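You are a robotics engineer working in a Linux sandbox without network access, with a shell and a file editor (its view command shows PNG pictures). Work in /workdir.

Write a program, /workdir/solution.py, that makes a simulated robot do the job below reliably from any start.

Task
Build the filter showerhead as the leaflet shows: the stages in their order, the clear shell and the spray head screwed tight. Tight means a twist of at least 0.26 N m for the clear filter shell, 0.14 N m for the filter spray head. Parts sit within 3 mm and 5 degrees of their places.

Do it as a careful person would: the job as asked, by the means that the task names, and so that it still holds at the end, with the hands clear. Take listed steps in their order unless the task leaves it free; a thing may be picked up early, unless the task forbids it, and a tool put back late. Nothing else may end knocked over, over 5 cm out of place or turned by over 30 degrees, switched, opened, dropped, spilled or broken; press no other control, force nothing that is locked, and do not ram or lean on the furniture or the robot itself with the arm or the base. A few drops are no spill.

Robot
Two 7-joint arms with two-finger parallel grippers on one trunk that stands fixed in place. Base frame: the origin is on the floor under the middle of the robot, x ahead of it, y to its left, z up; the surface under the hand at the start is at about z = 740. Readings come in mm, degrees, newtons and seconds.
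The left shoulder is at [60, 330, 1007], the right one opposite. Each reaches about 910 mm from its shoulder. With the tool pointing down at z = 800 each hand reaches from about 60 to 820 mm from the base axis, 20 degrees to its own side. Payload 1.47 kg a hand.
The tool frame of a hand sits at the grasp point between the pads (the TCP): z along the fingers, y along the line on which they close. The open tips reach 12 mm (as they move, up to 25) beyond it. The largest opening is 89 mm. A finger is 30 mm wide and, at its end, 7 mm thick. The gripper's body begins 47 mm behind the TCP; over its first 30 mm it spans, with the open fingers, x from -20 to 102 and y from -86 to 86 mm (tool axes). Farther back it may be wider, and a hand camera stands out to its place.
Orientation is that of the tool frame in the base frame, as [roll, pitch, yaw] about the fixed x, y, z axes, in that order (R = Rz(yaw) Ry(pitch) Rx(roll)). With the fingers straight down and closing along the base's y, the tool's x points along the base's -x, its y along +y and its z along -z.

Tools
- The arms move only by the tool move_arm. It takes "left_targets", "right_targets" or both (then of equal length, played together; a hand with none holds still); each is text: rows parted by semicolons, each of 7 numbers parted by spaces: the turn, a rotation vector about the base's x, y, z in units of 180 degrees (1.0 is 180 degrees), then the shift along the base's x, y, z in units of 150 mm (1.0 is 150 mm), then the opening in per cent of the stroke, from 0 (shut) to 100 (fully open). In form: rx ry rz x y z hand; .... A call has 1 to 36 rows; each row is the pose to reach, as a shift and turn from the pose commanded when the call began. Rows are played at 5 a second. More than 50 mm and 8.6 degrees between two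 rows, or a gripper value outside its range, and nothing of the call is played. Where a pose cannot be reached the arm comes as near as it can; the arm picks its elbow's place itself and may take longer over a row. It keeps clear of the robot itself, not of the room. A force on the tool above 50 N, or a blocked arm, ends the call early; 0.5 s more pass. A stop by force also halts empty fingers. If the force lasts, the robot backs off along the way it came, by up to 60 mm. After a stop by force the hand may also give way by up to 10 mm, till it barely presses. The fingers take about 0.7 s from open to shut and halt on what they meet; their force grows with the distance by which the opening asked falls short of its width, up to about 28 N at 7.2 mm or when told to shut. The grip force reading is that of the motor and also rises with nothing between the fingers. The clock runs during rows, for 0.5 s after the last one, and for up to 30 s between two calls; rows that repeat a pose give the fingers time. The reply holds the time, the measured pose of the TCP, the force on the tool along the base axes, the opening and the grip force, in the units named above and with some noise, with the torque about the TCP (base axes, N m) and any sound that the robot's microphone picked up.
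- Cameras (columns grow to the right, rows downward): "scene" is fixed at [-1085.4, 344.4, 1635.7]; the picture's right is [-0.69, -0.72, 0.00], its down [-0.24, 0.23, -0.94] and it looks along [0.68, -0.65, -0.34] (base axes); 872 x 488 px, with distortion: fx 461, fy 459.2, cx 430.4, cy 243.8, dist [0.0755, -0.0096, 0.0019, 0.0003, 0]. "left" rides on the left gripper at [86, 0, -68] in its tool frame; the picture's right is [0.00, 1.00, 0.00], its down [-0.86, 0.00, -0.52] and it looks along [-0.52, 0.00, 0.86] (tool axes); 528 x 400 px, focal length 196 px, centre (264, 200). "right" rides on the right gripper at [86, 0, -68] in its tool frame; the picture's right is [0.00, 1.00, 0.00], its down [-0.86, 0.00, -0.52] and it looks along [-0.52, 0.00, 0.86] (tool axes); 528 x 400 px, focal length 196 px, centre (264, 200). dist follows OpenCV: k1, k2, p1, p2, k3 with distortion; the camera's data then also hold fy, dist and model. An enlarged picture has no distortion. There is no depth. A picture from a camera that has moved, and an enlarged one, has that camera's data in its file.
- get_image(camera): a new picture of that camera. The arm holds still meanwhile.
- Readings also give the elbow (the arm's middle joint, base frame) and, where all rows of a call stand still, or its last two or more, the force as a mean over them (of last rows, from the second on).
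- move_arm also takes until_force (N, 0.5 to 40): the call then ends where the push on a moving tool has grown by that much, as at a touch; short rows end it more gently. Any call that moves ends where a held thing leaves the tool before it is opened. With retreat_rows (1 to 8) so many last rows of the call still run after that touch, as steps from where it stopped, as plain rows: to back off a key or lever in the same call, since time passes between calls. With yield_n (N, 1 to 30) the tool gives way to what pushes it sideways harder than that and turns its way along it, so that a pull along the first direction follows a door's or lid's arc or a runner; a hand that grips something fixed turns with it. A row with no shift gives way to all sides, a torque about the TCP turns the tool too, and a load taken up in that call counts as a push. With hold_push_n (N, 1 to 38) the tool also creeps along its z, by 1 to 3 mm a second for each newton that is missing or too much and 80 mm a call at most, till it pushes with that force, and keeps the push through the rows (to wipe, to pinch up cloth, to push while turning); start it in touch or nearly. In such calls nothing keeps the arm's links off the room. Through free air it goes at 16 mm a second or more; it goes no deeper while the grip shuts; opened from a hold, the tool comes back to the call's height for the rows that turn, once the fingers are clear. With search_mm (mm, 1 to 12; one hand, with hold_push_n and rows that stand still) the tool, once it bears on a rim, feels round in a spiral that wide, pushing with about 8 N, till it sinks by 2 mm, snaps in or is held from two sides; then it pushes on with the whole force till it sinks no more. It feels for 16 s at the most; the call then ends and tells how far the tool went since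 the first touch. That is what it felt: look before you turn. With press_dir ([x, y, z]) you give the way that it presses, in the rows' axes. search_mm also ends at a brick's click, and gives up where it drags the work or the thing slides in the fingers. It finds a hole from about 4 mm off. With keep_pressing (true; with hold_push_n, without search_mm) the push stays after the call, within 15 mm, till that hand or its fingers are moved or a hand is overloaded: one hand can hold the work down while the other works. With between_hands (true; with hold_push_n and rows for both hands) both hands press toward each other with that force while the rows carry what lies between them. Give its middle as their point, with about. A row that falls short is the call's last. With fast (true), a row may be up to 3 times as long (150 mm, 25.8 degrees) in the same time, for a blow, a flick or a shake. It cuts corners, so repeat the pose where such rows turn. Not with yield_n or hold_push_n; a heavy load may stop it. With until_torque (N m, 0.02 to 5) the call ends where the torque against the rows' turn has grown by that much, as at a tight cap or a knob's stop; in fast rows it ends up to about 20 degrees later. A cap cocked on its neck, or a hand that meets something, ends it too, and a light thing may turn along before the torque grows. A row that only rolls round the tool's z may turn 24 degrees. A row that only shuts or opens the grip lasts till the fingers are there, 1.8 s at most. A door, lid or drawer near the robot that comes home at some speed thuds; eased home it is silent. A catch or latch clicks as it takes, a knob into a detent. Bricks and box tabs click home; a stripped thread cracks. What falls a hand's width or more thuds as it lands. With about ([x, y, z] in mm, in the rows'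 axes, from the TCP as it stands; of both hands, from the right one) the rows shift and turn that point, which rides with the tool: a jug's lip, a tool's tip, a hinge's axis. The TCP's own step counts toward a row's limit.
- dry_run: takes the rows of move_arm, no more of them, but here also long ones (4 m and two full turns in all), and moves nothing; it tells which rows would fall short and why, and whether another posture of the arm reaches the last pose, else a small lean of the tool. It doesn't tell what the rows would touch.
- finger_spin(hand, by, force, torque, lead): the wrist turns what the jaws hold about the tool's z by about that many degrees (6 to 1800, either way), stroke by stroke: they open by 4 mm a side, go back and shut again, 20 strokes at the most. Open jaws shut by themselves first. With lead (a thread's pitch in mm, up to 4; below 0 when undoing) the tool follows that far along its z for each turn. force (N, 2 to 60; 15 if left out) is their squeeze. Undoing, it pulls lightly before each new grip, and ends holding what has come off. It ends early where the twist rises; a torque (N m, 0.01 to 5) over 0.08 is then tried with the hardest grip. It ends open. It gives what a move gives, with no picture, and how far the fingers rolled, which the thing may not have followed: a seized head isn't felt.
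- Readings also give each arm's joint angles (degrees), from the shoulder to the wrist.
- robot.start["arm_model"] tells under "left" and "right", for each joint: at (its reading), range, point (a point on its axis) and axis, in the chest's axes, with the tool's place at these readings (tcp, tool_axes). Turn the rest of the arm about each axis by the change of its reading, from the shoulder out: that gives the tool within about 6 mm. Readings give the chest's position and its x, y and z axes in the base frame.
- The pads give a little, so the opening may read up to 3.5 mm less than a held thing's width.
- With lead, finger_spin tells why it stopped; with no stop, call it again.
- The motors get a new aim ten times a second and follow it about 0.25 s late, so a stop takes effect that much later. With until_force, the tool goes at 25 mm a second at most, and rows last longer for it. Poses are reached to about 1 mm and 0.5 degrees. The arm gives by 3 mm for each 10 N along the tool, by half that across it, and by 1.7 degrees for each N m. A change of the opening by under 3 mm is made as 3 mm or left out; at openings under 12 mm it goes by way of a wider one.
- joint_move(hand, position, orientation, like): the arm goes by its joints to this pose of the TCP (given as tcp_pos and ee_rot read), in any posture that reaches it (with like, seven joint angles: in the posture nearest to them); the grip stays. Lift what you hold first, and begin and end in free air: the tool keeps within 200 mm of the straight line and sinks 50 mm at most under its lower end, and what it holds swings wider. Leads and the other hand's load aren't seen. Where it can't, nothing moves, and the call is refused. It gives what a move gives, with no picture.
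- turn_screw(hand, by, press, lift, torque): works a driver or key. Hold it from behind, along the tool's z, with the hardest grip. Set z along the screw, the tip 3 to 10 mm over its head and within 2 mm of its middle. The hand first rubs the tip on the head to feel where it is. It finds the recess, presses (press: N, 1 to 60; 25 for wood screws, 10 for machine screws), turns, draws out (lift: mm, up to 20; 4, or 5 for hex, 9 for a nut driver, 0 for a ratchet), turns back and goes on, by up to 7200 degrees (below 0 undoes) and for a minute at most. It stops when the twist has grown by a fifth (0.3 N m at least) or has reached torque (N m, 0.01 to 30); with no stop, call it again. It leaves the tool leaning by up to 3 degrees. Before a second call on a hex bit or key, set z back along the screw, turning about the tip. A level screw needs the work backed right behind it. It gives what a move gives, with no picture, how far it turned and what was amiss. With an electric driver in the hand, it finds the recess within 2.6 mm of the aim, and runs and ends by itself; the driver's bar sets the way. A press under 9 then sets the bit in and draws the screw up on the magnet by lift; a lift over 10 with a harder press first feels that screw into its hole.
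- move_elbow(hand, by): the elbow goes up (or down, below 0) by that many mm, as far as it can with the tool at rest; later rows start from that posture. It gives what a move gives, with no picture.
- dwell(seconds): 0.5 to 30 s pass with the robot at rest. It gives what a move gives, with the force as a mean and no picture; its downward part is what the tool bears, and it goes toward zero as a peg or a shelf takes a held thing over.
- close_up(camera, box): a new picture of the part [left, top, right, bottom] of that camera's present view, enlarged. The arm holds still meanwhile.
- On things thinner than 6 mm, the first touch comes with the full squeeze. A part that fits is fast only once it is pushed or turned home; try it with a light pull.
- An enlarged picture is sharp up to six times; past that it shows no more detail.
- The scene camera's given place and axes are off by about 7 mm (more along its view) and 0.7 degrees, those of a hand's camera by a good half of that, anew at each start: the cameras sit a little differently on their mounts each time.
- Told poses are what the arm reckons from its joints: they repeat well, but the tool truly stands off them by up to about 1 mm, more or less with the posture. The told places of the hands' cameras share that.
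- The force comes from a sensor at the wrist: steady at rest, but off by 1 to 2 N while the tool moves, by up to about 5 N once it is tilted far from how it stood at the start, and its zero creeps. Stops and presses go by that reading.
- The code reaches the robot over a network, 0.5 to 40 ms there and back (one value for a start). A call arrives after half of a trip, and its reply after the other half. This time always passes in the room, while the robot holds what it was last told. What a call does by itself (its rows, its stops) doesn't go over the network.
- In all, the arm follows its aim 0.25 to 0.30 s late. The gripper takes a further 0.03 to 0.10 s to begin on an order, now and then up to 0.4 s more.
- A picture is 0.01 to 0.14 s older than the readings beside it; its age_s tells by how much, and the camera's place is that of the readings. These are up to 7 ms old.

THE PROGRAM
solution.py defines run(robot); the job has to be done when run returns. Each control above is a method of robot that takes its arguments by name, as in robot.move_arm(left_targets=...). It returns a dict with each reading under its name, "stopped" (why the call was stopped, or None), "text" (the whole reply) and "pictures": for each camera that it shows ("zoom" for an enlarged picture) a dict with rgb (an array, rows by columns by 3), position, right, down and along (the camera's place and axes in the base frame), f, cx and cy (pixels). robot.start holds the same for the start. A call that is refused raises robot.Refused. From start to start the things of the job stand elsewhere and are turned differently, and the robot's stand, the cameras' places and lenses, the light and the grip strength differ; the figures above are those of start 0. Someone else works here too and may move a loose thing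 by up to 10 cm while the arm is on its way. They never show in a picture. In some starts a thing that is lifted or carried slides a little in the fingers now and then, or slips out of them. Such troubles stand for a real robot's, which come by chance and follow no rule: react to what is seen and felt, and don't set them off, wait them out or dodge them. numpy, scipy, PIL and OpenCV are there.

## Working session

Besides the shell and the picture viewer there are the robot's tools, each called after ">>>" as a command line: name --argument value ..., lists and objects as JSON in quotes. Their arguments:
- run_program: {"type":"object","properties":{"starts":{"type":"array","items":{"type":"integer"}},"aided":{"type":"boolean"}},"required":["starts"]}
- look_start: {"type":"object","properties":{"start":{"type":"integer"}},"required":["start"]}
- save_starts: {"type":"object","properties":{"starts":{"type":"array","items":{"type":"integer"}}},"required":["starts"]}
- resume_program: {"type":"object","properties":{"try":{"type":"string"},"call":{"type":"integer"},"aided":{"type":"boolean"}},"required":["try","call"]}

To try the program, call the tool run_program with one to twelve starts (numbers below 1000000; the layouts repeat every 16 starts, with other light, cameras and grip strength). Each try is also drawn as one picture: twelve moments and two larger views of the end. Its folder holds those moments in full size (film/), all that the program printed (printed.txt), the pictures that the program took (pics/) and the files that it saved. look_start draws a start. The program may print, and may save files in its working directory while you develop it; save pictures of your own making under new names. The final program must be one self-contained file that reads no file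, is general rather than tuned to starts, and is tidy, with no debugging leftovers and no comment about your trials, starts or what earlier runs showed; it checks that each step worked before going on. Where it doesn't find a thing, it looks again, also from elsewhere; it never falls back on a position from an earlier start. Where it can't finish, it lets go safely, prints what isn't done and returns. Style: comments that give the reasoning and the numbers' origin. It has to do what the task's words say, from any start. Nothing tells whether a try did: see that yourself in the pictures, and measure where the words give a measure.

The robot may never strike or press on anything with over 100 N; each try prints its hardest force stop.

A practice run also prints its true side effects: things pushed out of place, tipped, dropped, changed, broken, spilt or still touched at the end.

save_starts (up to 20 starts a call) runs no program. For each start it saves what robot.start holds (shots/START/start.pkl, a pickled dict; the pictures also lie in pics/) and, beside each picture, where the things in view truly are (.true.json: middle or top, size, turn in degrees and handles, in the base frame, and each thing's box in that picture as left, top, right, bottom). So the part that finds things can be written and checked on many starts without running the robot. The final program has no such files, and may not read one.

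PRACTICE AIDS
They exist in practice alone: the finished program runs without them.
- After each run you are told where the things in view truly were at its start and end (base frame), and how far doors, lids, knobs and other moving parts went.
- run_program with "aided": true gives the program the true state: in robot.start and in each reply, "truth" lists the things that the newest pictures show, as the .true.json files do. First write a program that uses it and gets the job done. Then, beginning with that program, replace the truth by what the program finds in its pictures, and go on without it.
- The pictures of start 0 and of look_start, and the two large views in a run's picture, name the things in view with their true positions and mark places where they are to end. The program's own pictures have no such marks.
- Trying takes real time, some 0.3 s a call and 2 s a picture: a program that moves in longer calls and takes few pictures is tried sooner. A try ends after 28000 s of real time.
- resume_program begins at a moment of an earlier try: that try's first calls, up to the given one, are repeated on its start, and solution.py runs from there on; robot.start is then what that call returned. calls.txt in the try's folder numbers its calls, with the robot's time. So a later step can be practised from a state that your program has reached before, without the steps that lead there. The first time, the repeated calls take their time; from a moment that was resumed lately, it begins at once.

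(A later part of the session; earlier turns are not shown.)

```bash
cd /workdir && cat dev/src/40_table.py dev/src/50_plan.py
```

```text
# ----------------------------------------------------------------- the table

# The board's frame lies in the middle of its top. Its blocks, as middle, half sizes and top:
# the board itself, the socket's block, the seal's two rails and three pegs.
BLOCKS = np.array([(0, 0, 160, 265, 0), (25, 0, 36, 36, 16), (-85, 109, 31, 2.5, 7), (-85, 141, 31, 2.5, 7),
                   (-85, 215, 10, 10, 8), (-85, -215, 10, 10, 8), (100, 125, 10, 10, 8)])
TABLE_TOP = -8.0
STRAY = 250  # mm beyond the board up to which parts are sought; the arms reach no farther
SOCKET = np.array([25, 0, 16.0])  # the middle of its rim
BORDER = *rectangle(0, AHEAD, LEFT, 156.2, 261.2), 1, 0.7  # the inner edge of the board's white border

# The leaflet is an A3 sheet that leans back by 28 degrees; its frame lies in the middle of its lower edge.
SHEET_UP = turn(LEFT * 28) @ UP
SHEET = *rectangle(SHEET_UP * 148.5, LEFT, SHEET_UP, -210, -148.5), 2, 0.4  # negative sizes: the light side is inside
STAGE_PANELS = ((-82, 228), (-162, 228), (158, 144), (79, 144))  # the new part in steps 4 to 7: leftward, upward

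# The first two numbers of tint(), less those of the brown board, as measured on the parts.
HUES = {"brown": (0, 0), "grey": (-0.18, 0.17), "red": (0.45, 0), "orange": (0.25, -0.76), "blue": (-0.52, 0.42),
        "green": (-0.65, -0.3)}


class Table:
    """What is known of the things on the table."""

    def __init__(self, board):
        self.board = board
        self.leaflet = None
        self.loose = {}  # part: pose
        self.built = []  # the parts that are in their places
        self.fast = []  # the parts that have been pressed or screwed home

    def supposing(self, built, moved):
        """The table as it would be with these parts built, and with others moved (to None: taken away)."""
        other = copy.copy(self)
        other.built = built
        other.loose = {part: pose for part, pose in {**self.loose, **moved}.items() if pose and part not in built}
        return other

    def seat(self, part):
        return Pose(self.board.world(SOCKET * [1, 1, 0] + UP * part.seat))

    def top(self):
        """The height of the highest point of what is built, or of the empty socket's rim."""
        return self.board.origin[2] + max([SOCKET[2]] + [part.seat + part.shape.height for part in self.built])

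    def things(self, *without):
        placed = {**self.loose, **{part: self.seat(part) for part in self.built}}
        return [(part, pose) for part, pose in placed.items() if part not in without]

    def ground(self, points):
        """The height of the table, or of the board and its blocks, under each point."""
        over = (abs(self.board.local(points)[..., None, :2] - BLOCKS[:, :2]) <= BLOCKS[:, 2:4]).all(-1)
        return self.board.origin[2] + np.where(over, BLOCKS[:, 4], TABLE_TOP).max(-1)

    def set_down(self, shape, pose):
        """The pose, raised or lowered till the part just touches the ground."""
        points = shape.cloud(pose)
        return pose.shifted(UP * (self.ground(points) - points[:, 2]).max())

    def free_spots(self, part):
        """On each half of the board, the spot farthest from the other things, the blocks and the work."""
        spots = grid(195, 5, AHEAD * 0.45)
        blocks = norm(np.maximum(abs(spots[:, None, :2] - BLOCKS[1:, :2]) - BLOCKS[1:, 2:4], 0)).min(1)
        others = [norm((self.board.world(spots) - pose.at(other.shape.height / 2))[:, :2]) for other, pose in self.things(part)]
        room = np.min([2.2 * blocks, 0.6 * norm(spots - SOCKET), *others], 0)  # the higher a thing, the more room it asks
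        return [self.board.world(spots[(room * (side * spots[:, 1] > 0)).argmax()]) for side in (1, -1)]

    def resting(self, shape, pose):
        """How a part may rest about here: level on any ground within 6 mm, or, where it
        overhangs a step, tipped any way that brings its middle lower than it was on the step."""
        middle = shape.height / 2
        heights = {round(self.set_down(shape, pose.shifted(by)).foot[2], 1) for by in grid(6, 6)}
        tipped = [self.set_down(shape, pose.turned(level(way) * tilt, pose.at(middle)).shifted(level(way - 90) * 4))
                  for way in range(0, 360, 30) for tilt in (8, 16, 24)]
        return ([pose.shifted(UP * (height - pose.foot[2])) for height in heights],
                [p for p in tipped if p.at(middle)[2] < max(heights) + pose.axis[2] * middle - 0.5])

    def unhidden(self, view, *without):
        """A test of which points aren't behind one of the known things."""
        def test(points):
            seen = np.ones(len(points), bool)
            for part, pose in self.things(*without):
                if norm(points - pose.foot).min() < 200:
                    seen &= ~part.shape.hides(pose, points, view.eye)
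            return seen
        return test

    def examine(self, part, view, rough):
        """The exact pose of a loose part, from a close picture and a rough pose."""
        shape, keep = part.shape, self.unhidden(view, part)
        lying = abs(rough.axis[2]) < 0.7
        if lying:
            yaws = [rough.turned(UP * (way + by), rough.at(shape.height / 2)) for way in (0, 180) for by in range(-12, 13, 3)]
            rough = (search(shape, view, yaws, grid(16, 2), 1.5, keep) + [rough])[0]
        else:
            rough = rough.turned(swing(rough.axis, UP * np.sign(rough.axis[2])), rough.at(shape.height / 2))
        flat, tipped = (search(shape, view, poses, grid(9, 1.1), keep=keep)[:2] for poses in self.resting(shape, rough))
        fits = ([fit(shape, view, pose, (3, 3, 0.5), 2 if lying else 0.1, keep) for pose in flat]
                + [fit(shape, view, pose, (3, 3, 1), 3, keep) for pose in tipped])
        # A free tilt always fits a little better, so it has to fit clearly better.
        return max(fits, key=lambda pose: pose.quality + 0.06 * (pose in fits[:len(flat)]), default=Pose(rough.foot))

    def looks_like(self, part, view, pose, brown):
        """Whether a close picture shows the part's colour at this pose, and its pattern: only the dark
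        holes tell a steel screen from the cotton stage. For chrome, the outline has to do."""
        inside = cv2.erode(view.silhouette(part.coloured, pose), disc(1 / view.grain(pose.foot))) > 0
        if part.mirrors(pose.axis) or not inside.any():
            return part.mirrors(pose.axis)
        brightness = tint(view.rgb)[..., 2]
        dark, light = np.percentile((brightness - cv2.GaussianBlur(brightness, (0, 0), 1 / view.grain(pose.foot)))[inside], [20, 80])
        log('     like', self.likeness(part, view, brown)[inside].mean().round(2), 'speckle', (light - dark).round(3))  #DEV
        return self.likeness(part, view, brown)[inside].mean() > 0.6 and part.speckle[0] <= light - dark < part.speckle[1]

    def on_stack(self, part, views, brown):
        """The pose in which the last picture shows the part on what is built; None if it doesn't."""
        seat, shape = self.seat(part), part.shape
        sights = [(view, self.likeness(part, view, brown), self.unhidden(view)) for view in views]
        view, like, keep = sights[-1]
        poses = [seat.shifted(UP * z) for z in np.arange(0, self.top() - seat.foot[2] + 2)]
        if shape is SEAL:  # the flange under it has nearly the same outline, and the seal may sit steeply cocked
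            pose = trace_seal(sights, poses)
        else:
            poses = search(shape, view, poses, grid(1, 1), keep=keep)[:3]
            pose = clearest([seat] + [fit(shape, view, pose, (0.3, 0.3, 3), 1.5, keep) for pose in poses])
        inside = view.silhouette(part.coloured, pose, keep) > 0
        coloured = shape is SHELL or like[inside].sum() > 0.4 * inside.sum()  # through the shell the stages show
        log('STACK', part.name, pose.foot - seat.foot, pose, versus(part, pose), 'colour', like[inside].mean().round(2))  #DEV
        return pose if coloured and pose.quality > SURE and pose.foot[2] > seat.foot[2] - 2.5 else None

    def brown(self, view):
        """The board's tint in a picture of the table."""
        points = self.board.world(grid(250, 12, AHEAD * 0.6))
        return np.median(tint(view.colours(points))[view.shows(points)], 0)

    def likeness(self, part, view, brown):
        """1 in the pixels that have the part's colour, else 0."""
        tints = tint(cv2.GaussianBlur(view.rgb, (0, 0), 0.7)) - brown
        nearest = norm(tints[..., None, :2] - np.array(list(HUES.values()))).argmin(-1)
        lit = (part.brightness[0] < tints[..., 2]) & (tints[..., 2] < part.brightness[1])
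        return ((nearest == list(HUES).index(part.hue)) & lit).astype(np.float32)

    def appearance(self, part, axis, view):
        """The shape by which the part shows in a picture of the table, and 1 in the pixels that may belong to it."""
        if not part.mirrors(axis):
            return part.coloured, self.likeness(part, view, self.brown(view))
        # Chrome has no colour of its own, but unlike shadows and edges its gleams vary in every direction.
        size = 3 + int(4 / self.grain(view))
        gleams = cv2.cornerMinEigenVal(tint(cv2.GaussianBlur(view.rgb, (0, 0), 0.7))[..., 2], size)
        gleams = gleams > max(0.025 ** 2, 6 * np.percentile(gleams, 40))  # well over the sensor's grain
        return part.shape, cv2.morphologyEx(np.float32(gleams), cv2.MORPH_CLOSE, disc(size))

    def grain(self, view):
        return view.grain(view.on_level(view.middle, self.board.origin[2]))

    def still_there(self, part, view):
        """Whether a picture of the table shows the part where it was last seen."""
        pose, grain = self.loose[part], self.grain(view)
        shape, like = self.appearance(part, pose.axis, view)
        merit, by = match(like, view.silhouette(shape, pose), 2 + 5 / grain, 8)
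        if merit: log('   still', part.name, round(merit, 2), round(norm(by) * grain, 1))  #DEV
        return merit > 0.3 and norm(by) * grain < 4

    def spot(self, part, view, tilt):
        """Rough poses, with the axis at this tilt, in which the part would account for a patch in a picture of the table."""
        axes, middle, grain = attitudes(tilt, 10), part.shape.height / 2, self.grain(view)
        shape, like = self.appearance(part, axes[0], view)
        # Where other things are known to show, a colour says little either way.
        if self.leaflet:
            cv2.fillConvexPoly(like, cv2.convexHull(view.project(self.leaflet.world(SHEET[0])).astype(np.int32)), 0.4)
        for other, pose in self.things(part):
            like[view.silhouette(other.shape, pose) > 0] *= 0.3
        size = part.shape.radius / grain
        patches = cv2.GaussianBlur(like, (0, 0), 0.75 * size) - cv2.GaussianBlur(like, (0, 0), 1.5 * size)
        rows, columns = np.nonzero((patches == cv2.dilate(patches, disc(size))) & (patches > 0.015))
        seeds = [seed for seed in np.c_[columns, rows][np.argsort(-patches[rows, columns])]
                 if (abs(self.board.local(view.on_level(seed, self.board.origin[2]))[:2]) < BLOCKS[0, 2:4] + STRAY).all()]
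        found = []
        for seed in seeds[:8]:
            matches = []
            for axis in axes:
                pose = self.set_down(part.shape, Pose(view.on_level(seed, self.board.origin[2]) - axis * middle, axis))
                patch = shape.cloud(pose).mean(0)
                pose = pose.shifted(view.on_level(seed, patch[2]) - patch)
                merit, by = match(like, view.silhouette(shape, pose), 2 + 5 / grain, int(size) + 2)
                place = view.on_level(view.project(pose.at(middle)) + by, pose.at(middle)[2])
                matches.append(Pose(place - axis * middle, axis, merit))
            found.append(clearest(matches))
        return [pose for pose in found if pose.quality > 0.3 and view.shows(pose.at(middle))]


def read_leaflet(view, leaflet):
    """The stages' names in the order of the leaflet's steps 4 to 7. Each of these panels
    shows the new stage in full colour, with bare paper on both sides of it."""
    printed = {"cotton": (0, 0, -0.3), "copper": (0.4, -0.57, -0.8), "carbon": (0, 0, -1.3), "mineral": (-0.5, 0.35, -0.7)}
    seen = []
    for u, v in STAGE_PANELS:
        patch = LEFT * u + SHEET_UP * v + grid(6, 0.5, LEFT * 2, SHEET_UP)
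        stage, paper = (np.median(tint(view.colours(leaflet.world(points))), 0)
                        for points in (patch, np.r_[patch + LEFT * 32, patch - LEFT * 32]))
        seen.append(stage - paper)
    log('   panels', *seen)  #DEV
    return min(itertools.permutations(printed),
               key=lambda names: sum(norm(colour - printed[name]) for colour, name in zip(seen, names)))


def match(like, silhouette, band, reach):
    """How much more like there is inside the silhouette than in a band round it, at the best
    shift within reach, and that shift. All in pixels."""
    if not silhouette.any():
        return 0.0, np.zeros(2)
    around = cv2.dilate(silhouette, disc(band)) - cv2.dilate(silhouette, disc(1))
    x, y, width, height = cv2.boundingRect(around | silhouette)
    weights = (silhouette / silhouette.sum() - around / around.sum())[y:y + height, x:x + width]
    window = np.pad(like, reach, "edge")[y:y + height + 2 * reach, x:x + width + 2 * reach]
    _, merit, _, place = cv2.minMaxLoc(cv2.matchTemplate(window, weights.astype(np.float32), cv2.TM_CCORR))
    return merit, np.array(place) - reach


# ------------------------------------------------------------------ planning

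class Relief:
    """The height of whatever stands on the table, in cells of a millimetre. Hands come straight
    down onto their work, so a pose is free if the hand lies above the relief."""
    SIZE = 1200
    MARGINS = {2: 80, 4: 45, 8: 15, 15: 0}  # mm kept from other things: the cost of keeping no more

    def __init__(self, table, close=()):
        """close: the parts that the hand works on. It may come as near to them as to the board."""
        self.corner = table.board.origin[:2] - self.SIZE / 2
        near = np.full((self.SIZE, self.SIZE), table.board.origin[2] + TABLE_TOP, np.float32)
        for x, y, half_x, half_y, top in BLOCKS:
            corners = table.board.world([x, y, top] + np.sign(level(np.arange(45, 360, 90))) * [half_x, half_y, 0])
            cv2.fillConvexPoly(near, np.column_stack(self.cells(corners)[::-1]), corners[0, 2])
        near, others = near - 1.5, np.zeros_like(near)  # fingertips may brush the ground
        clouds = [(near if part in close else others, part.shape.cloud(pose, 1.5) + UP) for part, pose in table.things()]
        if table.leaflet:
            clouds.append((others, table.leaflet.world(SHEET_UP * 148.5 + grid(215, 2, LEFT, SHEET_UP * 0.72) - AHEAD * 15)))
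        for heights, points in clouds:
            np.maximum.at(heights, self.cells(points), points[:, 2])
        near, self.layers = cv2.dilate(near, disc(1)), {}
        for margin in self.MARGINS:
            more = margin - max(self.layers, default=0)
            others = cv2.dilate(others, disc(more)) + more
            self.layers[margin] = np.maximum(near, others)

    def cells(self, points):
        return tuple(np.clip(points[:, :2] - self.corner + 0.5, 0, self.SIZE - 1).astype(np.int32).T)

    def headroom(self, points, margin):
        """How far the points may sink and still keep this margin."""
        return (points[:, 2] - self.layers[margin][self.cells(points)]).min()

    def crowding(self, points):
        """A cost for how near the points are to other things; infinite where they touch."""
        kept = itertools.takewhile(lambda margin: self.headroom(points, margin) > -0.01, self.MARGINS)
        return min((self.MARGINS[margin] for margin in kept), default=np.inf)


Plan = collections.namedtuple("Plan", "cost arm hold hand gap", defaults=[np.inf] + [None] * 4)
SPINS = np.arange(0, 360, 15)
RELEASE = 8  # mm by which the fingers open to let go
CRAMPED = 150  # from this cost on, a plan has only a few millimetres or degrees to spare


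def cheapest(plans, surcharge=lambda plan: 0):
    """The surcharge is slow to reckon, so it is added only to the plans that can still win."""
    best = Plan()
    for plan in sorted(plans, key=lambda plan: plan.cost):
        if plan.cost < best.cost:
            best = min(best, plan._replace(cost=plan.cost + surcharge(plan)), key=lambda plan: plan.cost)
    return best


def hands(hold, pose, spins=SPINS):
    """The hands in which a part that is held so has this pose, one for each spin about its axis."""
    for spin in spins:
        axes = basis(pose.axis) @ turn(UP * spin) @ basis(hold.axis, LEFT).T
        if axes[2, 2] < 0.05:  # never from below
            yield Frame(pose.foot - axes @ hold.foot, axes)


def aligned(hand, hold, pose):
    """The hand, turned as little as can be and shifted so that the part that it holds has this pose."""
    axes = turn(swing(hand.axes @ hold.axis, pose.axis)) @ hand.axes
    return Frame(pose.foot - axes @ hold.foot, axes)


def awkwardness(arm, hand):
    """A cost for working there: least with the fingers down, on the arm's own side."""
    return 0.8 * slant(hand) + 0.03 * abs(arm.winding(hand) - 90) + 0.03 * (400 - arm.sign * hand.origin[1])


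def strained(plans, lift):
    """The cheapest plan, counting the arm's strain at its hand and lift mm higher."""
    return cheapest(plans, lambda plan: 2 * plan.arm.strain(plan.hand, plan.hand.shifted(UP * lift)))


def plan_placing(arm, part, hold, target, relief, fall, spins=SPINS):
    """The best hand for letting go of the part at the target, or up to fall mm above it where there is no room."""
    cloud, plans = np.r_[hand_cloud(round(part.width)), hand_cloud(round(part.width + RELEASE))], []
    for hand in hands(hold, target, spins):
        points = hand.world(cloud)
        above = max(0, -relief.headroom(points, 2))
        if above <= fall:
            cost = above + relief.crowding(points + UP * above) + awkwardness(arm, hand)
            plans.append(Plan(cost, arm, hold, hand.shifted(UP * above)))
    return strained(plans, 35 - min(relief.headroom(target.foot[None], 2), 0))  # the part comes down over the tube


def plan_grip(arm, part, hold, pose, relief):
    """The best hand and opening for taking the part in this hold."""
    shut, plans = hand_cloud(round(part.width + 5)), []  # the fingers reach deeper as they close
    for hand in hands(hold, pose):
        cost, gap = min((relief.crowding(hand.world(np.r_[hand_cloud(round(gap)), shut])) + extra, gap)
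                        for gap, extra in ((part.width + 18, 0), (part.width + 9, 20)))
        plans.append(Plan(cost + awkwardness(arm, hand), arm, hold, hand, gap))
    return strained(plans, HOVER)


def plan_grips(table, arms, part, holds, step):
    """The best grip of each arm on a loose part in each hold; a hold costs step more than the one before it."""
    relief = Relief(table, [part])
    grips = [(plan_grip(arm, part, hold, table.loose[part], relief), rank) for rank, hold in enumerate(holds) for arm in arms]
    return [grip._replace(cost=grip.cost + step * rank) for grip, rank in grips]


def plan_transfer(table, arms, part):
    """The best grip on a loose part among those in which it can also be put in its place."""
    relief = Relief(table, table.built)
    return cheapest(plan_grips(table, arms, part, part.holds, 2),
                    lambda grip: plan_placing(grip.arm, part, grip.hold, table.seat(part), relief, part.fall).cost)


def plan_move(table, arms, part, before):
    """For a part that can't go straight onto the parts before it: a grip, and a pose in which to lay it down so
    that it can, or at least rests in a less awkward attitude. None if there is no such move."""
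    grips = plan_grips(table, arms, part, part.moving_holds(), 0.4)
    relief = Relief(table.supposing(table.built, {part: None}))
    present = np.argmin(abs(np.array(part.tilts) - angle(table.loose[part].axis, UP)))
    for tilt in part.tilts[:present + 1]:
        moves = []
        for spot, axis in itertools.product(table.free_spots(part), attitudes(tilt, 45)):
            target = table.set_down(part.shape, Pose(spot - axis * part.shape.height / 2, axis))
            moves.append((cheapest(grips, lambda grip: plan_placing(grip.arm, part, grip.hold, target, relief, 0).cost), target))
        # Along the base's y, a lying part can be taken again from either end.
        for grip, target in sorted(moves, key=lambda move: move[0].cost + 40 * abs(move[1].axis[0])):
            if grip.cost < np.inf and (tilt != part.tilts[present]
                                       or plan_transfer(table.supposing(before, {part: target}), arms, part).cost < CRAMPED):
                return grip, target
    return None
```

```bash
cd /workdir && cat dev/src/55_bench.py
```

```text
# ------------------------------------------------------- moving and looking

HOVER = 70  # mm over a grip at which the fingertips clear every part
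# Lookouts over each half of the board: the camera's shift ahead and outward, and the radius in view.
LOOKOUTS = ((0, 250, 250), (-100, 190, 300), (40, 340, 450), (-60, 280, 450))
# Winding, lean, distance and the target's place in the picture; the last ones stand in for those that fail.
CALIBRATION_VIEWS = ((90, -30, 400, 0, 0), (20, 0, 260, 0, 0), (90, 10, 270, 0, -35), (135, -20, 280, 35, 0),
                     (135, -20, 280, -35, 0), (180, -10, 400, 0, -20), (250, 0, 260, 0, 0), (170, -25, 260, 0, 0),
                     (210, 15, 270, 0, -30), (290, 10, 280, 0, -10), (140, -35, 330, 0, 0), (45, -15, 300, 0, 0),
                     (0, 10, 290, 0, -20), (110, -35, 270, 0, 10))


class Bench:
    """Both arms, and what they know of the table. One arm works at a time."""

    def __init__(self, robot):
        self.arms = Arm(robot, "left"), Arm(robot, "right")
        self.table, self.parts = None, []

    # -- moving

    def route(self, arm, goal):
        """Straight up, across and straight down to the goal, as low as leaves 15 mm to spare.
        Empty where the arm can't reach that high."""
        relief, points, way = Relief(self.table), arm.cloud(), [arm.hand] + arm.way(arm.hand, goal)
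        steps = [[start] + arm.way(start, end, 10) for start, end in zip(way, way[1:])]
        needed = [max(max(-relief.headroom(hand.world(points), 15), 15 - relief.headroom(hand.world(points), 2))
                      for hand in step) for step in steps]
        for first, last in sorted(itertools.product(range(0, 200, 10), repeat=2), key=sum):
            lifts = np.linspace(first, last, len(way))
            across = [hand.shifted(UP * lift) for hand, lift in zip(way, lifts)]
            if (np.minimum(lifts[1:], lifts[:-1]) >= needed).all() and arm.strain(*across[:0:-2]) < np.inf:
                # A repeated pose keeps the lagging arm from cutting the corner.
                return (arm.way(arm.hand, across[0], 15) + across[not first:]
                        + (across[-1:] * 2 + arm.way(across[-1], goal, 15) if last else []))
        return []

    def travel(self, arm, goal):
        if arm.joints[5] < 0 or not arm.follow(self.route(arm, goal)):
            # A flipped wrist or a drifted elbow is set right well away from the work, and the way begun from there.
            arm.shift(UP * np.clip(self.rest(arm).origin[2] - arm.hand.origin[2], 0, 200))
            arm.shift(self.rest(arm).origin - arm.hand.origin)
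            arm.swing_to(self.rest(arm))
            if not arm.follow(self.route(arm, goal)):
                raise Failure("the arm doesn't reach its aim")

    def rest(self, arm):
        """In front of its own shoulder, out of the other arm's way."""
        return Frame([330, arm.sign * 430, self.table.board.origin[2] + 320], tool(arm.sign * 60))

    def park(self, arm):
        rest = self.rest(arm)
        if norm(arm.hand.origin - rest.origin) > 20:
            self.travel(arm, rest)
            if abs(arm.posture(rest) - arm.joints).max() > 30:  # rows let the elbow drift
                arm.swing_to(rest)

    def use(self, arm):
        self.park(self.arms[arm is self.arms[0]])
        self.arm = arm
        return arm

    def vantage(self, points, candidates):
        """Goes to the first of these hands that is free and whose camera has the points in sight.
        Tells whether there was one."""
        arm, relief = self.arm, Relief(self.table)
        for hand in candidates:
            eye, q = hand.world(CAMERA.origin), CAMERA.local(hand.local(points))
            seen = (abs(q[:, :2]) < 0.9 * q[:, 2:]).all(1) & ~behind_hand(hand, arm.opening, eye, points)
            for part, pose in [*self.table.loose.items()] + ([(arm.part, hand.world(arm.hold))] if arm.part else []):
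                seen &= ~part.shape.hides(pose, points, eye)
            if seen.mean() > 0.9 and relief.headroom(hand.world(arm.cloud()), 15) > 0 and arm.strain(hand) < np.inf:
                if self.route(arm, hand):
                    self.travel(arm, hand)
                    return True
        return False

    # -- getting to know the place

    def prepare(self):
        self.find_board()
        self.parts = kit(self.read_steps())
        sockets = [self.calibrate(self.use(arm)) for arm in self.arms]
        shared, board = np.mean(sockets, 0), self.table.board
        for arm, socket in zip(self.arms, sockets):
            arm.offset, arm.hand = socket - shared, arm.hand.shifted(shared - socket)
        self.table.board = board.shifted(shared - board.world(SOCKET))

    def lookout(self, arm, middle, ahead, outward):
        """The camera looks straight down from 440 mm over the board, higher than the leaflet stands."""
        axes = tool(arm.sign * 90, -28)
        eye = np.minimum(middle, [520, np.inf, np.inf]) + [ahead, arm.sign * outward, 440]
        return Frame(eye - axes @ CAMERA.origin, axes)

    def find_board(self):
        """Anywhere on the table (z = 740) that both arms reach."""
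        guess = Frame([480, 0, 740 - TABLE_TOP], np.eye(3))
        for ahead, outward, _ in LOOKOUTS:
            for arm in self.arms:
                arm.swing_to(self.lookout(arm, guess.origin, ahead, outward))
            views = [arm.look() for arm in self.arms]
            board = find_frame(views, BORDER, guess, 240, 15, (10,))
            if board:
                self.table = Table(board)
                return
        raise Failure("the work board isn't in sight")

    def read_steps(self):
        """Finds the leaflet behind the board and reads the order of the stages from it."""
        board = self.table.board
        middle = board.world(np.array([300, 0, 125]))
        for arm in sorted(self.arms, key=lambda arm: -arm.sign * middle[1]):
            self.travel(self.use(arm), viewpoint(middle, tool(0, 25), 480, 0, -12))
            view = arm.look(middle, 240)
            self.table.leaflet = find_frame([view], SHEET, board.shifted([220, 0, TABLE_TOP]), 140, 25, (10, 3.3, 1.1))
            if self.table.leaflet:
                return read_leaflet(view, self.table.leaflet)
        raise Failure("the leaflet isn't in sight")

    def calibrate(self, arm):
        """Finds how the camera sits on its mount, from views of the socket (or of the base, should
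        that stand in it already) from all sides. Returns where this arm reckons the socket to be."""
        guess, yaw = self.table.board.world(SOCKET), bearing(self.table.board.axes[:, 0])
        seen = []
        for winding, lean, *place in CALIBRATION_VIEWS:
            if len(seen) < 8 and self.vantage(guess[None], [viewpoint(guess, tool(arm.sign * winding, lean), *place)]):
                view = arm.look(guess + UP * 10, 55)
                socket = find_socket(view, guess, yaw, 20)
                if socket is None:
                    for pose in search(BASE, view, [Pose(guess - UP * (SOCKET[2] + z)) for z in (-10, -5, 0, 5, 10)], grid(20, 1))[:1]:
                        pose = fit(BASE, view, pose, (10, 10, 10), 0.5)
                        log('   base in socket?', pose)  #DEV
                        if pose.quality > 0.6:
                            socket, self.table.built = pose.at(SOCKET[2]), self.parts[:1]
                if socket is not None:
                    seen.append((view, (socket - view.eye) @ view.axes))
        if len(seen) < 5:
            raise Failure("the board's socket isn't in sight")

        def errors(unknowns):
            rows = [unknowns[:3] / 5, unknowns[3:6] / 0.5]  # the mount's stated errors, in mm and degrees
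            for view, point in seen:
                view.remount(unknowns[:6])
                error = (unknowns[6:] - view.eye) @ view.axes - point
                # A view tells the direction to 0.25 mm, the distance about seven times worse.
                rows.append((error - 0.85 * unit(point) * (error @ unit(point))) / 0.25)
            return np.concatenate(rows)

        solution = least_squares(errors, np.r_[np.zeros(6), guess], loss="soft_l1").x
        log('CAL', arm.side, len(seen), solution, norm(errors(solution)[6:].reshape(-1, 3)) / 4)  #DEV
        arm.mount_error = solution[:6]
        return solution[6:]

    # -- finding things

    def survey(self, wanted):
        """Looks where the board and the loose parts are by now, from more lookouts while a wanted part is missing."""
        table = self.table
        for attempt, (ahead, outward, radius) in enumerate(LOOKOUTS):
            for arm in sorted(self.arms, key=lambda arm: arm is not self.arm):
                self.travel(arm, self.lookout(arm, table.board.origin, ahead, outward))
            views = {arm: arm.look(table.board.world(LEFT * arm.sign * 170), radius) for arm in self.arms}
            table.board = (find_frame(views.values(), BORDER, table.board, 12, 2, (3, 1))
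                           or find_frame(views.values(), BORDER, table.board, 120, 20, (10, 3, 1)) or table.board)
            for arm, view in views.items():
                arm.brown = table.brown(view)
            table.loose = {part: pose for part, pose in table.loose.items()
                           if any(table.still_there(part, view) for view in views.values())}
            # The pale parts are told apart best in this order: the most marked pattern first, cotton last.
            for part in sorted(self.parts, key=lambda part: [HEAD, SCREEN, SHELL, BASE, part.shape].index(part.shape)):
                if part not in table.built and part not in table.loose:
                    self.identify(part, views, part.tilts if attempt else part.tilts[:1])
            if all(part in table.loose for part in wanted):
                return

    def identify(self, part, views, tilts):
        """Takes a close look at the patches that might be the part, and notes the best."""
        table, best_patch, best_fit = self.table, 0, 0.9 * SURE
        patches = [(rough, arm) for arm, view in views.items() for tilt in tilts for rough in table.spot(part, view, tilt)]
        for rough, arm in sorted(patches, key=lambda patch: -patch[0].quality)[:6]:
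            if rough.quality < best_patch - 0.15:
                break
            view = arm.look(rough.at(part.shape.height / 2), 70)
            pose = table.examine(part, view, rough)
            log('   candidate', part.name, rough, '->', pose, versus(part, pose))  #DEV
            if pose.quality > best_fit and table.looks_like(part, view, pose, arm.brown):
                table.loose[part], best_patch, best_fit = pose, rough.quality, pose.quality

    def inspect(self, part):
        """The exact pose of a loose part that the hand is over."""
        arm, table = self.arm, self.table
        view = arm.look_at(part.shape, table.loose[part])
        pose = table.examine(part, view, table.loose[part])
        log('INSPECT', part.name, table.loose[part], '->', pose, versus(part, pose))  #DEV
        if pose.quality < SURE:
            raise Failure(f"the {part.name} isn't where it was")
        table.loose[part] = pose
        return pose, view

    def locate_stack(self, over):
        """Looks exactly where the next part has to go: from as near to this hand as the view is free,
        because the arm's small errors change with its posture."""
        arm, table = self.arm, self.table
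        socket, seat = table.board.world(SOCKET), table.seat(self.parts[0])
        radius, heights = (25, np.linspace(30, table.top() - seat.foot[2], 5)) if table.built else (18, SOCKET[2:])
        points = np.concatenate([seat.at(height) + level(np.arange(0, 360, 30)) * radius for height in heights])
        middle = points.mean(0)
        for winding in (0, 60, -60):
            near = [] if winding else [over.shifted(by) for by in sorted(grid(160, 20), key=norm)]
            upright = [viewpoint(middle, tool(arm.sign * (arm.winding(over) + winding + by), lean), 280, right, down)
                       for by in (0, 40, -40) for lean in (-25, 0) for right, down in ((0, -25), (35, 0), (-35, 0))]
            if not self.vantage(points, near + upright):
                continue
            view = arm.look(middle, 12 + norm(points - middle).max())
            if table.built:
                def keep(points):
                    return table.unhidden(view, *table.built)(points) & ~arm.part.shape.hides(arm.hand.world(arm.hold), points, view.eye)

                stack = Stack(table.built)
                pose = fit(stack, view, clearest([seat] + search(stack, view, [seat], grid(6, 0.75), keep=keep)), (2, 2, 0.4), 0.3, keep)
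                found = pose.at(stack.height / 2) if pose.quality > SURE else None
                log('LOCATE', pose.at(stack.height / 2) - seat.at(stack.height / 2), pose, versus(self.parts[0], pose))  #DEV
            else:
                found = find_socket(view, socket, bearing(table.board.axes[:, 0]), 6)
                log('LOCATE socket', socket, found)  #DEV
            if found is not None:
                table.board = table.board.shifted((found - socket) * [1, 1, 0])
                return
        raise Failure("the work isn't where it was")

    def check_hold(self):
        """Looks how the part sits in the fingers: it may have slid along the pads or pivoted between them."""
        arm, shape = self.arm, self.arm.part.shape
        expected, (x, y, z) = arm.hand.world(arm.hold), arm.hand.axes.T
        view = arm.look_at(shape, expected, 18)
        pivot = expected.at(np.clip((arm.hand.origin - expected.foot) @ expected.axis, 0, shape.height))
        slid = search(shape, view, [expected.turned(y * by, pivot) for by in range(-21, 22, 3)], grid(10, 1, x, z))
        fits = [fit(shape, view, expected, (1, 1, 1), 1.5)] + [fit(shape, view, pose, (3, 3, 3), 3) for pose in slid[:4]]
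        # One view hardly tells a tilt from a shift along the line of sight, so the smaller change is preferred.
        pose = max(fits, key=lambda pose: pose.quality + 0.08 * (pose is fits[0]) - 0.01 * angle(pose.axis, expected.axis))
        log('HOLD', arm.part.name, expected, '->', pose, versus(arm.part, pose), '|', *fits)  #DEV
        if pose.quality < 0.8 * SURE:
            raise Failure(f"the {arm.part.name} doesn't sit in the fingers as it should")
        arm.hold = arm.hand.local(pose)
        return view

    def seen_on_stack(self, part):
        """How the part sits on what is built, seen from low down where heights show well; None if it isn't there."""
        arm, table, seat = self.arm, self.table, self.table.seat(part)
        highest = table.top() - seat.foot[2] + 2
        middle, rim = seat.at(part.shape.height / 2), level(np.arange(0, 360, 20)) * part.shape.radius
        first, views = arm.winding(arm.hand), []
        for winding in first + np.array([0, 180, 90, 270]):
            if self.vantage(middle + rim, (viewpoint(middle, tool(arm.sign * (winding + by), lean), 240)
                                           for lean in (15, 0) for by in (0, -25, 25))):
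                views.append(arm.look(middle + UP * highest / 3, part.shape.radius + 14 + (highest + part.shape.height) / 3))
                pose = table.on_stack(part, views, arm.brown)
                # Of a seal that has been pressed down, the base hides one half from each side.
                if len(views) == 3 or (pose and len(views) > (part.shape is SEAL and part in table.fast)):
                    return pose
        return None
```

```bash
cd /workdir && cat dev/src/60_job.py dev/src/90_dev.py dev/x3.py
```

```text
# ------------------------------------------------------------------- the job

TOUCH = 6  # N: well over the 2 N by which the force reading errs while the tool moves
SEATED = 2  # mm over its seat up to which a part counts as in its place; the task allows 3


class Job(Bench):
    """The steps of the assembly."""

    def __init__(self, robot):
        super().__init__(robot)
        self.flat = None  # where a flat of the held base's foot faces, in the tool frame
        self.source = None  # where the held part can be laid down, in the board's frame

    def build(self):
        self.prepare()
        self.survey(self.parts[len(self.table.built):])
        cramped = [part for part in self.table.loose if self.cramped(part)]
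        for part in self.parts[len(self.table.built):]:
            # The work grows tall, so what lies too near to it is moved away while the hand can still get at it.
            cramped = [other for other in cramped if other in self.table.loose and not self.make_room(other)]
            self.install(part)
            self.table.built.append(part)
            print(f"The {part.name} is in its place.")

    def cramped(self, part):
        """Whether a loose part will be hard to take once the parts before it are built."""
        cost = plan_transfer(self.table.supposing(self.parts[:self.parts.index(part)], {}), self.arms, part).cost
        log('LATER', part.name, round(cost, 0))  #DEV
        return cost >= (CRAMPED if part.tilts[0] else np.inf)  # a lying part needs room to spare, since it may roll

    def make_room(self, part):
        """Tells whether the part is out of the cramp."""
        try:
            self.survey([part])
            if part in self.table.loose and self.cramped(part):
                return self.move(part)
            return True
        except Failure as trouble:
            print(f"Trouble moving the {part.name}: {trouble}.")
            self.let_go()
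            self.survey([part])
            return False

    def install(self, part):
        """Does whatever the part still needs, until a look shows it seated."""
        table, troubles = self.table, 0
        for _ in range(12):
            try:
                if self.holding():
                    self.insert(part)
                    continue
                pose = None if part in table.loose else self.seen_on_stack(part)
                if pose is None:
                    self.fetch(part)
                elif self.seated(part, pose):
                    return
                elif part.thread:
                    height = pose.foot[2] - table.seat(part).foot[2]
                    self.take_from_above(part, height)
                    self.screw(part, height)
                else:
                    self.press(part, pose)
            except Failure as trouble:
                print(f"Trouble with the {part.name}: {trouble}.")
                troubles += 1
                if troubles == 5:
                    break
                if self.holding() and troubles % 2:
                    self.survey([])  # the board or a neighbour may have been moved
                else:
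                    self.let_go()
        raise Failure(f"the {part.name} can't be put in its place")

    def seated(self, part, pose):
        """A part that has been felt home gets the benefit of the millimetre and degree by which a look may err."""
        felt = part in self.table.fast
        return (pose.foot[2] - self.table.seat(part).foot[2] < SEATED + felt and angle(pose.axis, UP) < 4 + felt
                and (felt or not (part.thread or part.shape is SEAL)))

    def fetch(self, part):
        """Takes a loose part for putting it in; or else moves it to where it can be taken so."""
        self.survey([part])
        if part not in self.table.loose:
            raise Failure("it isn't in sight")
        plan = plan_transfer(self.table, self.arms, part)
        if plan.cost < np.inf:
            self.pick(part, plan)
        elif not self.move(part):
            raise Failure("there is no room to take it")

    def move(self, part):
        """Lays a loose part down in a better place or attitude. Tells whether there was one."""
        move = plan_move(self.table, self.arms, part, self.parts[:self.parts.index(part)])
        if move:
            log('MOVE', part.name, move[1])  #DEV
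            self.pick(part, move[0])
            self.source = self.table.board.local(move[1])
            self.let_go()
        return bool(move)

    def pick(self, part, plan):
        arm, table = self.use(plan.arm), self.table
        log('PLAN', part.name, arm.side, round(plan.cost), 'hold', plan.hold, 'winding', round(arm.winding(plan.hand)), 'gap', plan.gap)  #DEV
        arm.gap = plan.gap
        self.travel(arm, plan.hand.shifted(UP * HOVER))
        pose, view = self.inspect(part)
        hand = aligned(plan.hand, plan.hold, pose)
        if part.shape is BASE:
            self.flat = find_flat(view, pose) @ hand.axes
        arm.settle(hand.shifted(UP * (HOVER - 10)))
        if arm.lower(hand.origin[2], TOUCH) > 2:
            raise Failure("the hand met something on its way down")
        there = fit(part.shape, arm.look_at(part.shape, pose), pose, (2, 2, 0.3), 0.3)
        log('THERE', there.foot - pose.foot, there, versus(part, there))  #DEV
        if there.quality < 0.8 * SURE:
            raise Failure("it is no longer between the fingers")
        arm.grip(0)
        held = arm.hand.local(there)
        arm.part, arm.hold = part, held.shifted(LEFT * (plan.hold.foot - held.foot))  # the fingers centre it
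        self.source = table.board.local(table.loose.pop(part))
        if self.holding():
            arm.shift(UP * 20, step=5)
        if not self.holding():
            raise Failure("the fingers don't hold it")

    def holding(self):
        """The opening may read up to 3.5 mm less than a held thing's width."""
        part = self.arm.part
        return part and max(part.width - 4.2, part.width / 2) < self.arm.opening < part.width + 2

    def insert(self, part):
        """Carries the held part over the work and lowers it into its place, or onto the start of its thread."""
        arm, table = self.arm, self.table
        spins = SPINS
        if part.shape is BASE:
            spins = self.misturn(next(hands(arm.hold, table.seat(part)))) + np.arange(0, 360, 60)
        plan = plan_placing(arm, part, arm.hold, table.seat(part), Relief(table, table.built), part.fall, spins)
        if plan.cost == np.inf:
            raise Failure("there is no room to put it in")
        fall = plan.hand.world(arm.hold).foot[2] - table.seat(part).foot[2]
        rest, mouth = part.thread.length if part.thread else fall, table.top() - table.seat(part).foot[2]
        log('PLACING', part.name, round(plan.cost), 'winding', round(arm.winding(plan.hand)), 'fall', round(fall, 1))  #DEV
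        self.locate_stack(plan.hand.shifted(UP * (mouth + 20 - fall)))

        def hand_at(height):
            hand = aligned(plan.hand, arm.hold, table.seat(part).shifted(UP * height))
            return hand.turned(UP * self.misturn(hand), table.seat(part).foot) if part.shape is BASE else hand

        self.travel(arm, hand_at(mouth + 20))
        flat = self.flat
        for attempt in range(12):
            view = self.check_hold()
            if part.shape is BASE:  # it may have spun in the grip, but between the fingers its holes show less well
                self.flat = find_flat(view, arm.hand.world(arm.hold)) @ arm.hand.axes if attempt % 3 else flat
            aside = level(137.5 * attempt) * 0.45 * np.sqrt(max(attempt - 1, 0))  # further tries spread evenly round the aim
            arm.settle(hand_at(mouth + 3).shifted(aside))
            beyond = 0 if fall else 2  # where the hand has room, it feels for the seat
            short = arm.lower(hand_at(rest - beyond).origin[2], TOUCH, step=3) - beyond
            log('LOWERED', part.name, 'short', round(short, 1), versus(part, arm.hand.world(arm.hold)))  #DEV
            if short <= 2.5:
                break
            arm.shift(UP * (hand_at(mouth + 10).origin[2] - arm.hand.origin[2]), step=8)
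        else:
            raise Failure("it doesn't go in")
        if part.thread and angle(arm.hold.axis, -UP) < 5:
            self.screw(part, part.thread.length)
        else:
            self.release()

    def misturn(self, hand):
        """By how much the hand has to turn for the flats of the base's foot to face the socket's."""
        return wrap(bearing(self.table.board.axes[:, 0]) + 30 - bearing(hand.axes @ self.flat), 60)

    def release(self):
        """Opens the fingers a little and lifts them off the part."""
        arm = self.arm
        top = arm.hand.world(arm.part.shape.cloud(arm.hold))[:, 2].max()
        arm.grip(arm.part.width + RELEASE)
        arm.part = None
        arm.shift(UP * (top + 5 - arm.hand.world(arm.cloud())[:, 2].min()), step=8)

    def press(self, part, pose):
        """Pushes a part home with the fingertips. On a ring the palm has to pass the tube, 28 mm off the axis,
        so the pads' corners bear on one half of it only: they walk it down from two sides in turn."""
        seat, is_ring = self.table.seat(part), part.shape.profile[0, 0] > 0
        aside, gap = (28, 2 * np.sqrt((part.shape.radius - 3) ** 2 - (28 - 16) ** 2)) if is_ring else (0, 3)
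        relief, points = Relief(self.table, self.table.built), hand_cloud(round(gap + RELEASE)) + AHEAD * 2  # it may brush the tube
        around = list(hands(hold(0, (-aside, 0, tip(gap)), part.shape.height), seat))
        heights = [pose.foot[2] - seat.foot[2] - pose.axis @ hand.axes[:, 0] * part.shape.radius for hand in around]
        plans = []
        for arm in self.arms:
            costs = [strained([Plan(relief.crowding(hand.world(points)) + awkwardness(arm, hand), arm, hand=hand)], HOVER).cost
                     for hand in around]
            # Best are the highest side and the opposite one, 12 spins on.
            plans += [Plan(costs[i] + costs[i - apart] + 20 * abs(apart - 12) - 5 * heights[i] + 30 * (arm is not self.arm),
                           arm, hand=(i, i - apart)) for i in range(len(around)) for apart in range(9, 16)]
        cost, arm, _, sides, _ = cheapest(plans)
        if cost == np.inf:
            raise Failure("there is no room to press it home")
        log('PRESS', arm.side, round(cost), [round(arm.winding(around[i])) for i in sides])  #DEV
        over = UP * (max(12, *heights, *(-relief.headroom(hand.world(points), 8) for hand in around)) + 6)
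        self.use(arm).gap = gap
        self.travel(arm, around[sides[0]].shifted(over))
        left, gaps, give, firm = [heights[i] for i in sides], [gap, gap], 3, 0
        for push in range(12):
            side = push % 2
            hand, arm.gap = around[sides[side]], gaps[side]
            by = arm.sign * (arm.winding(hand) - arm.winding(arm.hand))
            arm.follow([arm.hand.turned(UP * t, seat.foot) for t in np.linspace(0, by, int(abs(by) / 7) + 2)[1:]])
            arm.settle(hand.shifted(over))
            # More than 3 mm past the other side would cock it. Near the seat it takes a firm push.
            aim = left[1 - side] - 3 - give if left[1 - side] > 3 else -14
            left[side] = arm.lower(hand.origin[2] + max(aim, 7 - give), 28, step=3) + max(aim, 7 - give)
            if left[side] < 8.5:  # past the boss's edge (10 mm), the pads close in on it so that they can't slide off the seal
                arm.grip(gap - 3.2)
            left[side] = arm.lower(hand.origin[2] + aim, 28, step=3) + aim
            give = np.clip(left[side] - aim, 3, 10)  # the arm gives by 4 mm for 10 N
            log('PUSHED', side, 'aim', round(aim, 1), 'left', round(left[side], 1), np.round(hand.local(arm.hand.origin), 1), arm.opening)  #DEV
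            gaps[side] += 1.2 * (give > 4.5 and abs(left[side] - 10) < 0.9)  # a pad stands on the boss
            arm.grip(gap + RELEASE)
            arm.shift(hand.origin + over - arm.hand.origin, step=10)
            firm = firm + 1 if aim == -14 and left[side] < SEATED else 0
            if firm == 2:
                self.table.fast.append(part)
                return
        raise Failure("it doesn't go home")

    def take_from_above(self, part, height):
        """Grips a part that stands on its thread, with the tool's z along its axis."""
        table, hold = self.table, part.holds[0]
        table.loose[part] = table.seat(part).shifted(UP * height)
        try:
            plan = cheapest(plan_grip(arm, part, hold, table.loose[part], Relief(table, [part] + table.built)) for arm in self.arms)
            if plan.cost == np.inf:
                raise Failure("there is no room to turn it")
            arm = self.use(plan.arm)
            arm.gap = plan.gap
            self.travel(arm, plan.hand.shifted(UP * HOVER))
            pose = fit(part.shape, arm.look_at(part.shape, table.loose[part]), table.loose[part], (1, 1, 1), 0.3)
            log('ABOVE', pose.foot - table.loose[part].foot, pose, versus(part, pose))  #DEV
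        finally:
            del table.loose[part]
        hand = aligned(plan.hand, hold, Pose(pose.at(part.shape.height / 2) - UP * part.shape.height / 2))
        arm.settle(hand.shifted(UP * (HOVER - 10)))
        if arm.lower(hand.origin[2], TOUCH) > 2:
            raise Failure("the hand met something on its way down")
        arm.part, arm.hold = part, hold

    def screw(self, part, height):
        """Turns the part clockwise, stroke by stroke over the wrist's range, and tightens it."""
        arm, thread = self.arm, part.thread
        begin, end = (295, 45) if arm.side == "left" else (-5, 245)  # 55 degrees remain for tightening
        zero, met = arm.torque[2], False
        try:
            while not met:
                if height < -3 or arm.force[2] > 20:
                    raise Failure("its thread doesn't take")
                if arm.gap or arm.sign * (arm.winding(arm.hand) - end) < 8:
                    arm.grip(part.width + 12)
                    start = Frame(arm.hand.origin, tool(arm.sign * begin))
                    arm.roll(arm.sign * (arm.winding(arm.hand) - begin), 22)
                    arm.settle(start, 0.6)
                    zero = arm.torque[2]
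                    arm.grip(0)
                # A stop takes effect late, so the last millimetre of the thread is turned slowly.
                before, free = arm.winding(arm.hand), (height - 1) / thread.lead * 360
                by, step = (min(free, abs(before - end)), 12) if free > 10 else (min(140, abs(before - end)), 4)
                met = arm.roll(by, step, thread.lead, until_torque=thread.tight / 2 + 0.01 * step)
                height -= abs(arm.winding(arm.hand) - before) / 360 * thread.lead
            twists = []
            while max(twists, default=0) < 1.8 * thread.tight and len(twists) < 45:
                arm.play([(-UP, 0 * UP)] * 3)
                twists.append(arm.torque[2] - zero)
            log('SCREWED', part.name, 'left', round(height, 2), 'zero', zero, np.array(twists), versus(part, self.table.seat(part)))  #DEV
        finally:
            self.release()
        if max(twists) < thread.tight + 0.06:
            raise Failure("it doesn't get tight")
        print(f"The {part.name} is tightened with {max(twists):.2f} N m.")
        self.table.fast.append(part)

    def let_go(self):
        """Leaves the hand empty; what it still holds is laid down gently."""
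        arm, part = self.arm, self.arm.part
        if self.holding():
            pose = self.table.board.world(self.source)
            hand = plan_placing(arm, part, arm.hold, pose, Relief(self.table), 4).hand
            if hand is None:
                raise Failure(f"there is no room to lay the {part.name} down")
            self.travel(arm, hand.shifted(UP * 25))
            arm.settle(hand.shifted(UP * 20))
            arm.lower(hand.origin[2], TOUCH, step=3)
            self.release()
            self.table.loose[part] = pose
        elif part:
            arm.grip(part.width + 2 * RELEASE)
            arm.part = None
            arm.shift(UP * HOVER, step=10)


def run(robot):
    job = Job(robot)
    try:
        job.build()
        print("The showerhead is built.")
    except (Failure, robot.Refused) as trouble:
        undone = [part.name for part in job.parts if part not in job.table.built] or ["all parts"]
        print(f"Stopped: {trouble}. Not in place: {', '.join(undone)}.")
    try:
        job.let_go()
        for arm in job.arms if job.table else ():
            job.park(arm)
    except (Failure, robot.Refused) as trouble:
        print(f"The hands may not be clear: {trouble}.")


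import pickle, sys, time, builtins, traceback
np.set_printoptions(suppress=True, precision=2, linewidth=250)
DEV = dict(n=0, truth={}, views=[], file=open('log.txt', 'w'), t=time.time(), keep=True)


def log(*a):
    builtins.print(f"#{DEV['n']}", *a, file=DEV['file'], flush=True)


def print(*a):
    log('PRINT', *a)
    if 'is in its place' not in a[0]: builtins.print(f"#{DEV['n']}", a[0].replace('Trouble with the ', '').replace('the arm was stopped on its way: stopped in ', '')[:90])


def trace(a, r):
    extra = [l for l in r['text'].split('\n') if not l.startswith(('left_', 'right_', 'chest', 'time_s', 'head pan', 'stops so far', 'truth')) and 'joints allow' not in l]
    f = sys._getframe(2); names = []
    while f and len(names) < 4 and f.f_code.co_name not in ('run', 'install'):
        if f.f_code.co_name != 'play': names.append(f.f_code.co_name)
        f = f.f_back
    log(f"      {'<'.join(names)} {a.side[0]} t{r['time_s']}/{time.time()-DEV['t']:.0f} p{np.round(a.hand.origin,1)} w{a.winding(a.hand):.0f} tilt{angle(a.hand.axes[:,2],-UP):.0f} F{a.force} T{a.torque} op{a.opening} g{r[a.side+'_gripper_force']} q{a.joints.round().astype(int)}", *[e[:200] for e in extra])


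def versus(part, pose):
    n = part.name.split(); n = n[0] if n[-1] == 'stage' else n[-1]
    c = pose.at(part.shape.height / 2)
    ts = [t for k, t in DEV['truth'].items() if k.startswith(n)]
    if not ts: return ''
    t = min(ts, key=lambda t: norm(c - t['centre']))
    return f"ERR{np.round(c - t['centre'], 1)} true tilt {t['tilt']} yaw {t['yaw']}" + ('' if t['n'] == DEV['n'] else f" (of #{t['n']})")


class Spy:
    def __init__(s, robot):
        s._r = robot; s.start = robot.start; s.Refused = robot.Refused; s._note(robot.start)
    def _note(s, r):
        for t in r.get('truth') or []:
            n = t['name'].split()
            n = n[0] if n[-1] == 'stage' else n[-1]
            if n == 'screen': n += str(sum(u['name'] == t['name'] for u in r['truth'][:r['truth'].index(t)]))
            DEV['truth'][n] = dict(t, n=DEV['n'])
    def __getattr__(s, k):
        def f(**kw):
            DEV['n'] += 1
            r = getattr(s._r, k)(**kw); s._note(r); return r
        return f


def _names(d): return {p.name: (q.foot, q.axis) for p, q in d.items()}
_vi = View.__init__
def _init(s, pic, arm):
    _vi(s, pic, arm); s.n = DEV['n']; job = DEV['job']; t = job.table
    f = sys._getframe(2)
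    while f.f_code.co_name.startswith(('look', '<')): f = f.f_back
    part = f.f_locals.get('part') or arm.part
    log('      picture', len(DEV['views']), f.f_code.co_name, arm.side)
    DEV['views'].append(dict(n=s.n, side=arm.side, hand=(s.hand.origin, s.hand.axes, s.opening), mount=arm.mount_error, offset=arm.offset, brown=arm.brown,
        why=f.f_code.co_name, part=part and part.name, hold=arm.part and (arm.hold.foot, arm.hold.axis), truths=dict(DEV['truth']),
        board=t and (t.board.origin, t.board.axes), leaflet=t and t.leaflet and (t.leaflet.origin, t.leaflet.axes), loose=t and _names(t.loose), built=t and len(t.built), fast=t and [p.name for p in t.fast]))
    if len(DEV['views']) == 1: DEV['views'][0].update(model=arm.robot.start['arm_model'], lens={a.side: {q: a.lens[q] for q in ('f', 'cx', 'cy')} for a in job.arms})
View.__init__ = _init
_ji = Job.__init__
def _jinit(s, robot): DEV['job'] = s; _ji(s, robot)
Job.__init__ = _jinit
_run = run
def run(robot):
    t = time.time()
    try: _run(Spy(robot))
    except SystemError: pass
    except Exception: log('CRASH', traceback.format_exc()); builtins.print('CRASH', traceback.format_exc()[-90:])
    finally:
        pickle.dump(DEV['views'], open('views.pkl', 'wb'))
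        builtins.print(DEV['n'], 'calls', len(DEV['views']), 'pictures', round(time.time() - t), 's, cpu', round(time.process_time()))
_pick = Job.pick
_done = set()
def _chaos(self, part, plan):
    _pick(self, part, plan)
    if part in _done or sys._getframe(1).f_code.co_name != 'fetch': return
    _done.add(part)
    arm, table = self.arm, self.table
    rng = np.random.default_rng(int(abs(arm.mount_error).sum() * 1e6) + len(_done))
    if rng.random() < (0.5 if part.shape is STAGE else 0): return
    mode = rng.choice(['drop', 'shift'])
    if mode == 'drop':
        arm.shift(UP * rng.uniform(0, 12))
    else:
        now = arm.hand.world(arm.hold); mid = part.shape.height / 2
        for _ in range(200):
            pose = now.turned(arm.hand.axes[:, 1] * rng.choice([-1, 1]) * {BASE: 32, HEAD: 28, RESTRICTOR: 42}.get(part.shape, 0), now.at(mid))
            pose = table.set_down(part.shape, pose.shifted(level(rng.uniform(0, 360)) * rng.uniform(30, 100))).shifted(UP * 4)
            hand = aligned(arm.hand, arm.hold, pose)
            far = all(norm((part.shape.cloud(pose) - q.at(o.shape.height / 2))[:, :2]).min() > max(o.shape.radius, o.shape.height / 2) + 8 for o, q in table.things())
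            x = table.board.local(pose.at(mid))[0]
            if far and -150 < x < 150 and norm(table.board.local(pose.at(mid))[:2] - SOCKET[:2]) > 70 and arm.strain(hand) < np.inf and Relief(table).headroom(hand.world(hand_cloud(round(part.width + 16))), 2) > 0:
                self.travel(arm, hand); break
    log('CHAOS', part.name, mode)
    arm.grip(part.width + 12)
    raise Failure('chaos')
Job.pick = _chaos
def print(*a):
    log('PRINT', *a)
    if 'Stopped' in a[0] or 'built' in a[0]: builtins.print(a[0][:70])
```

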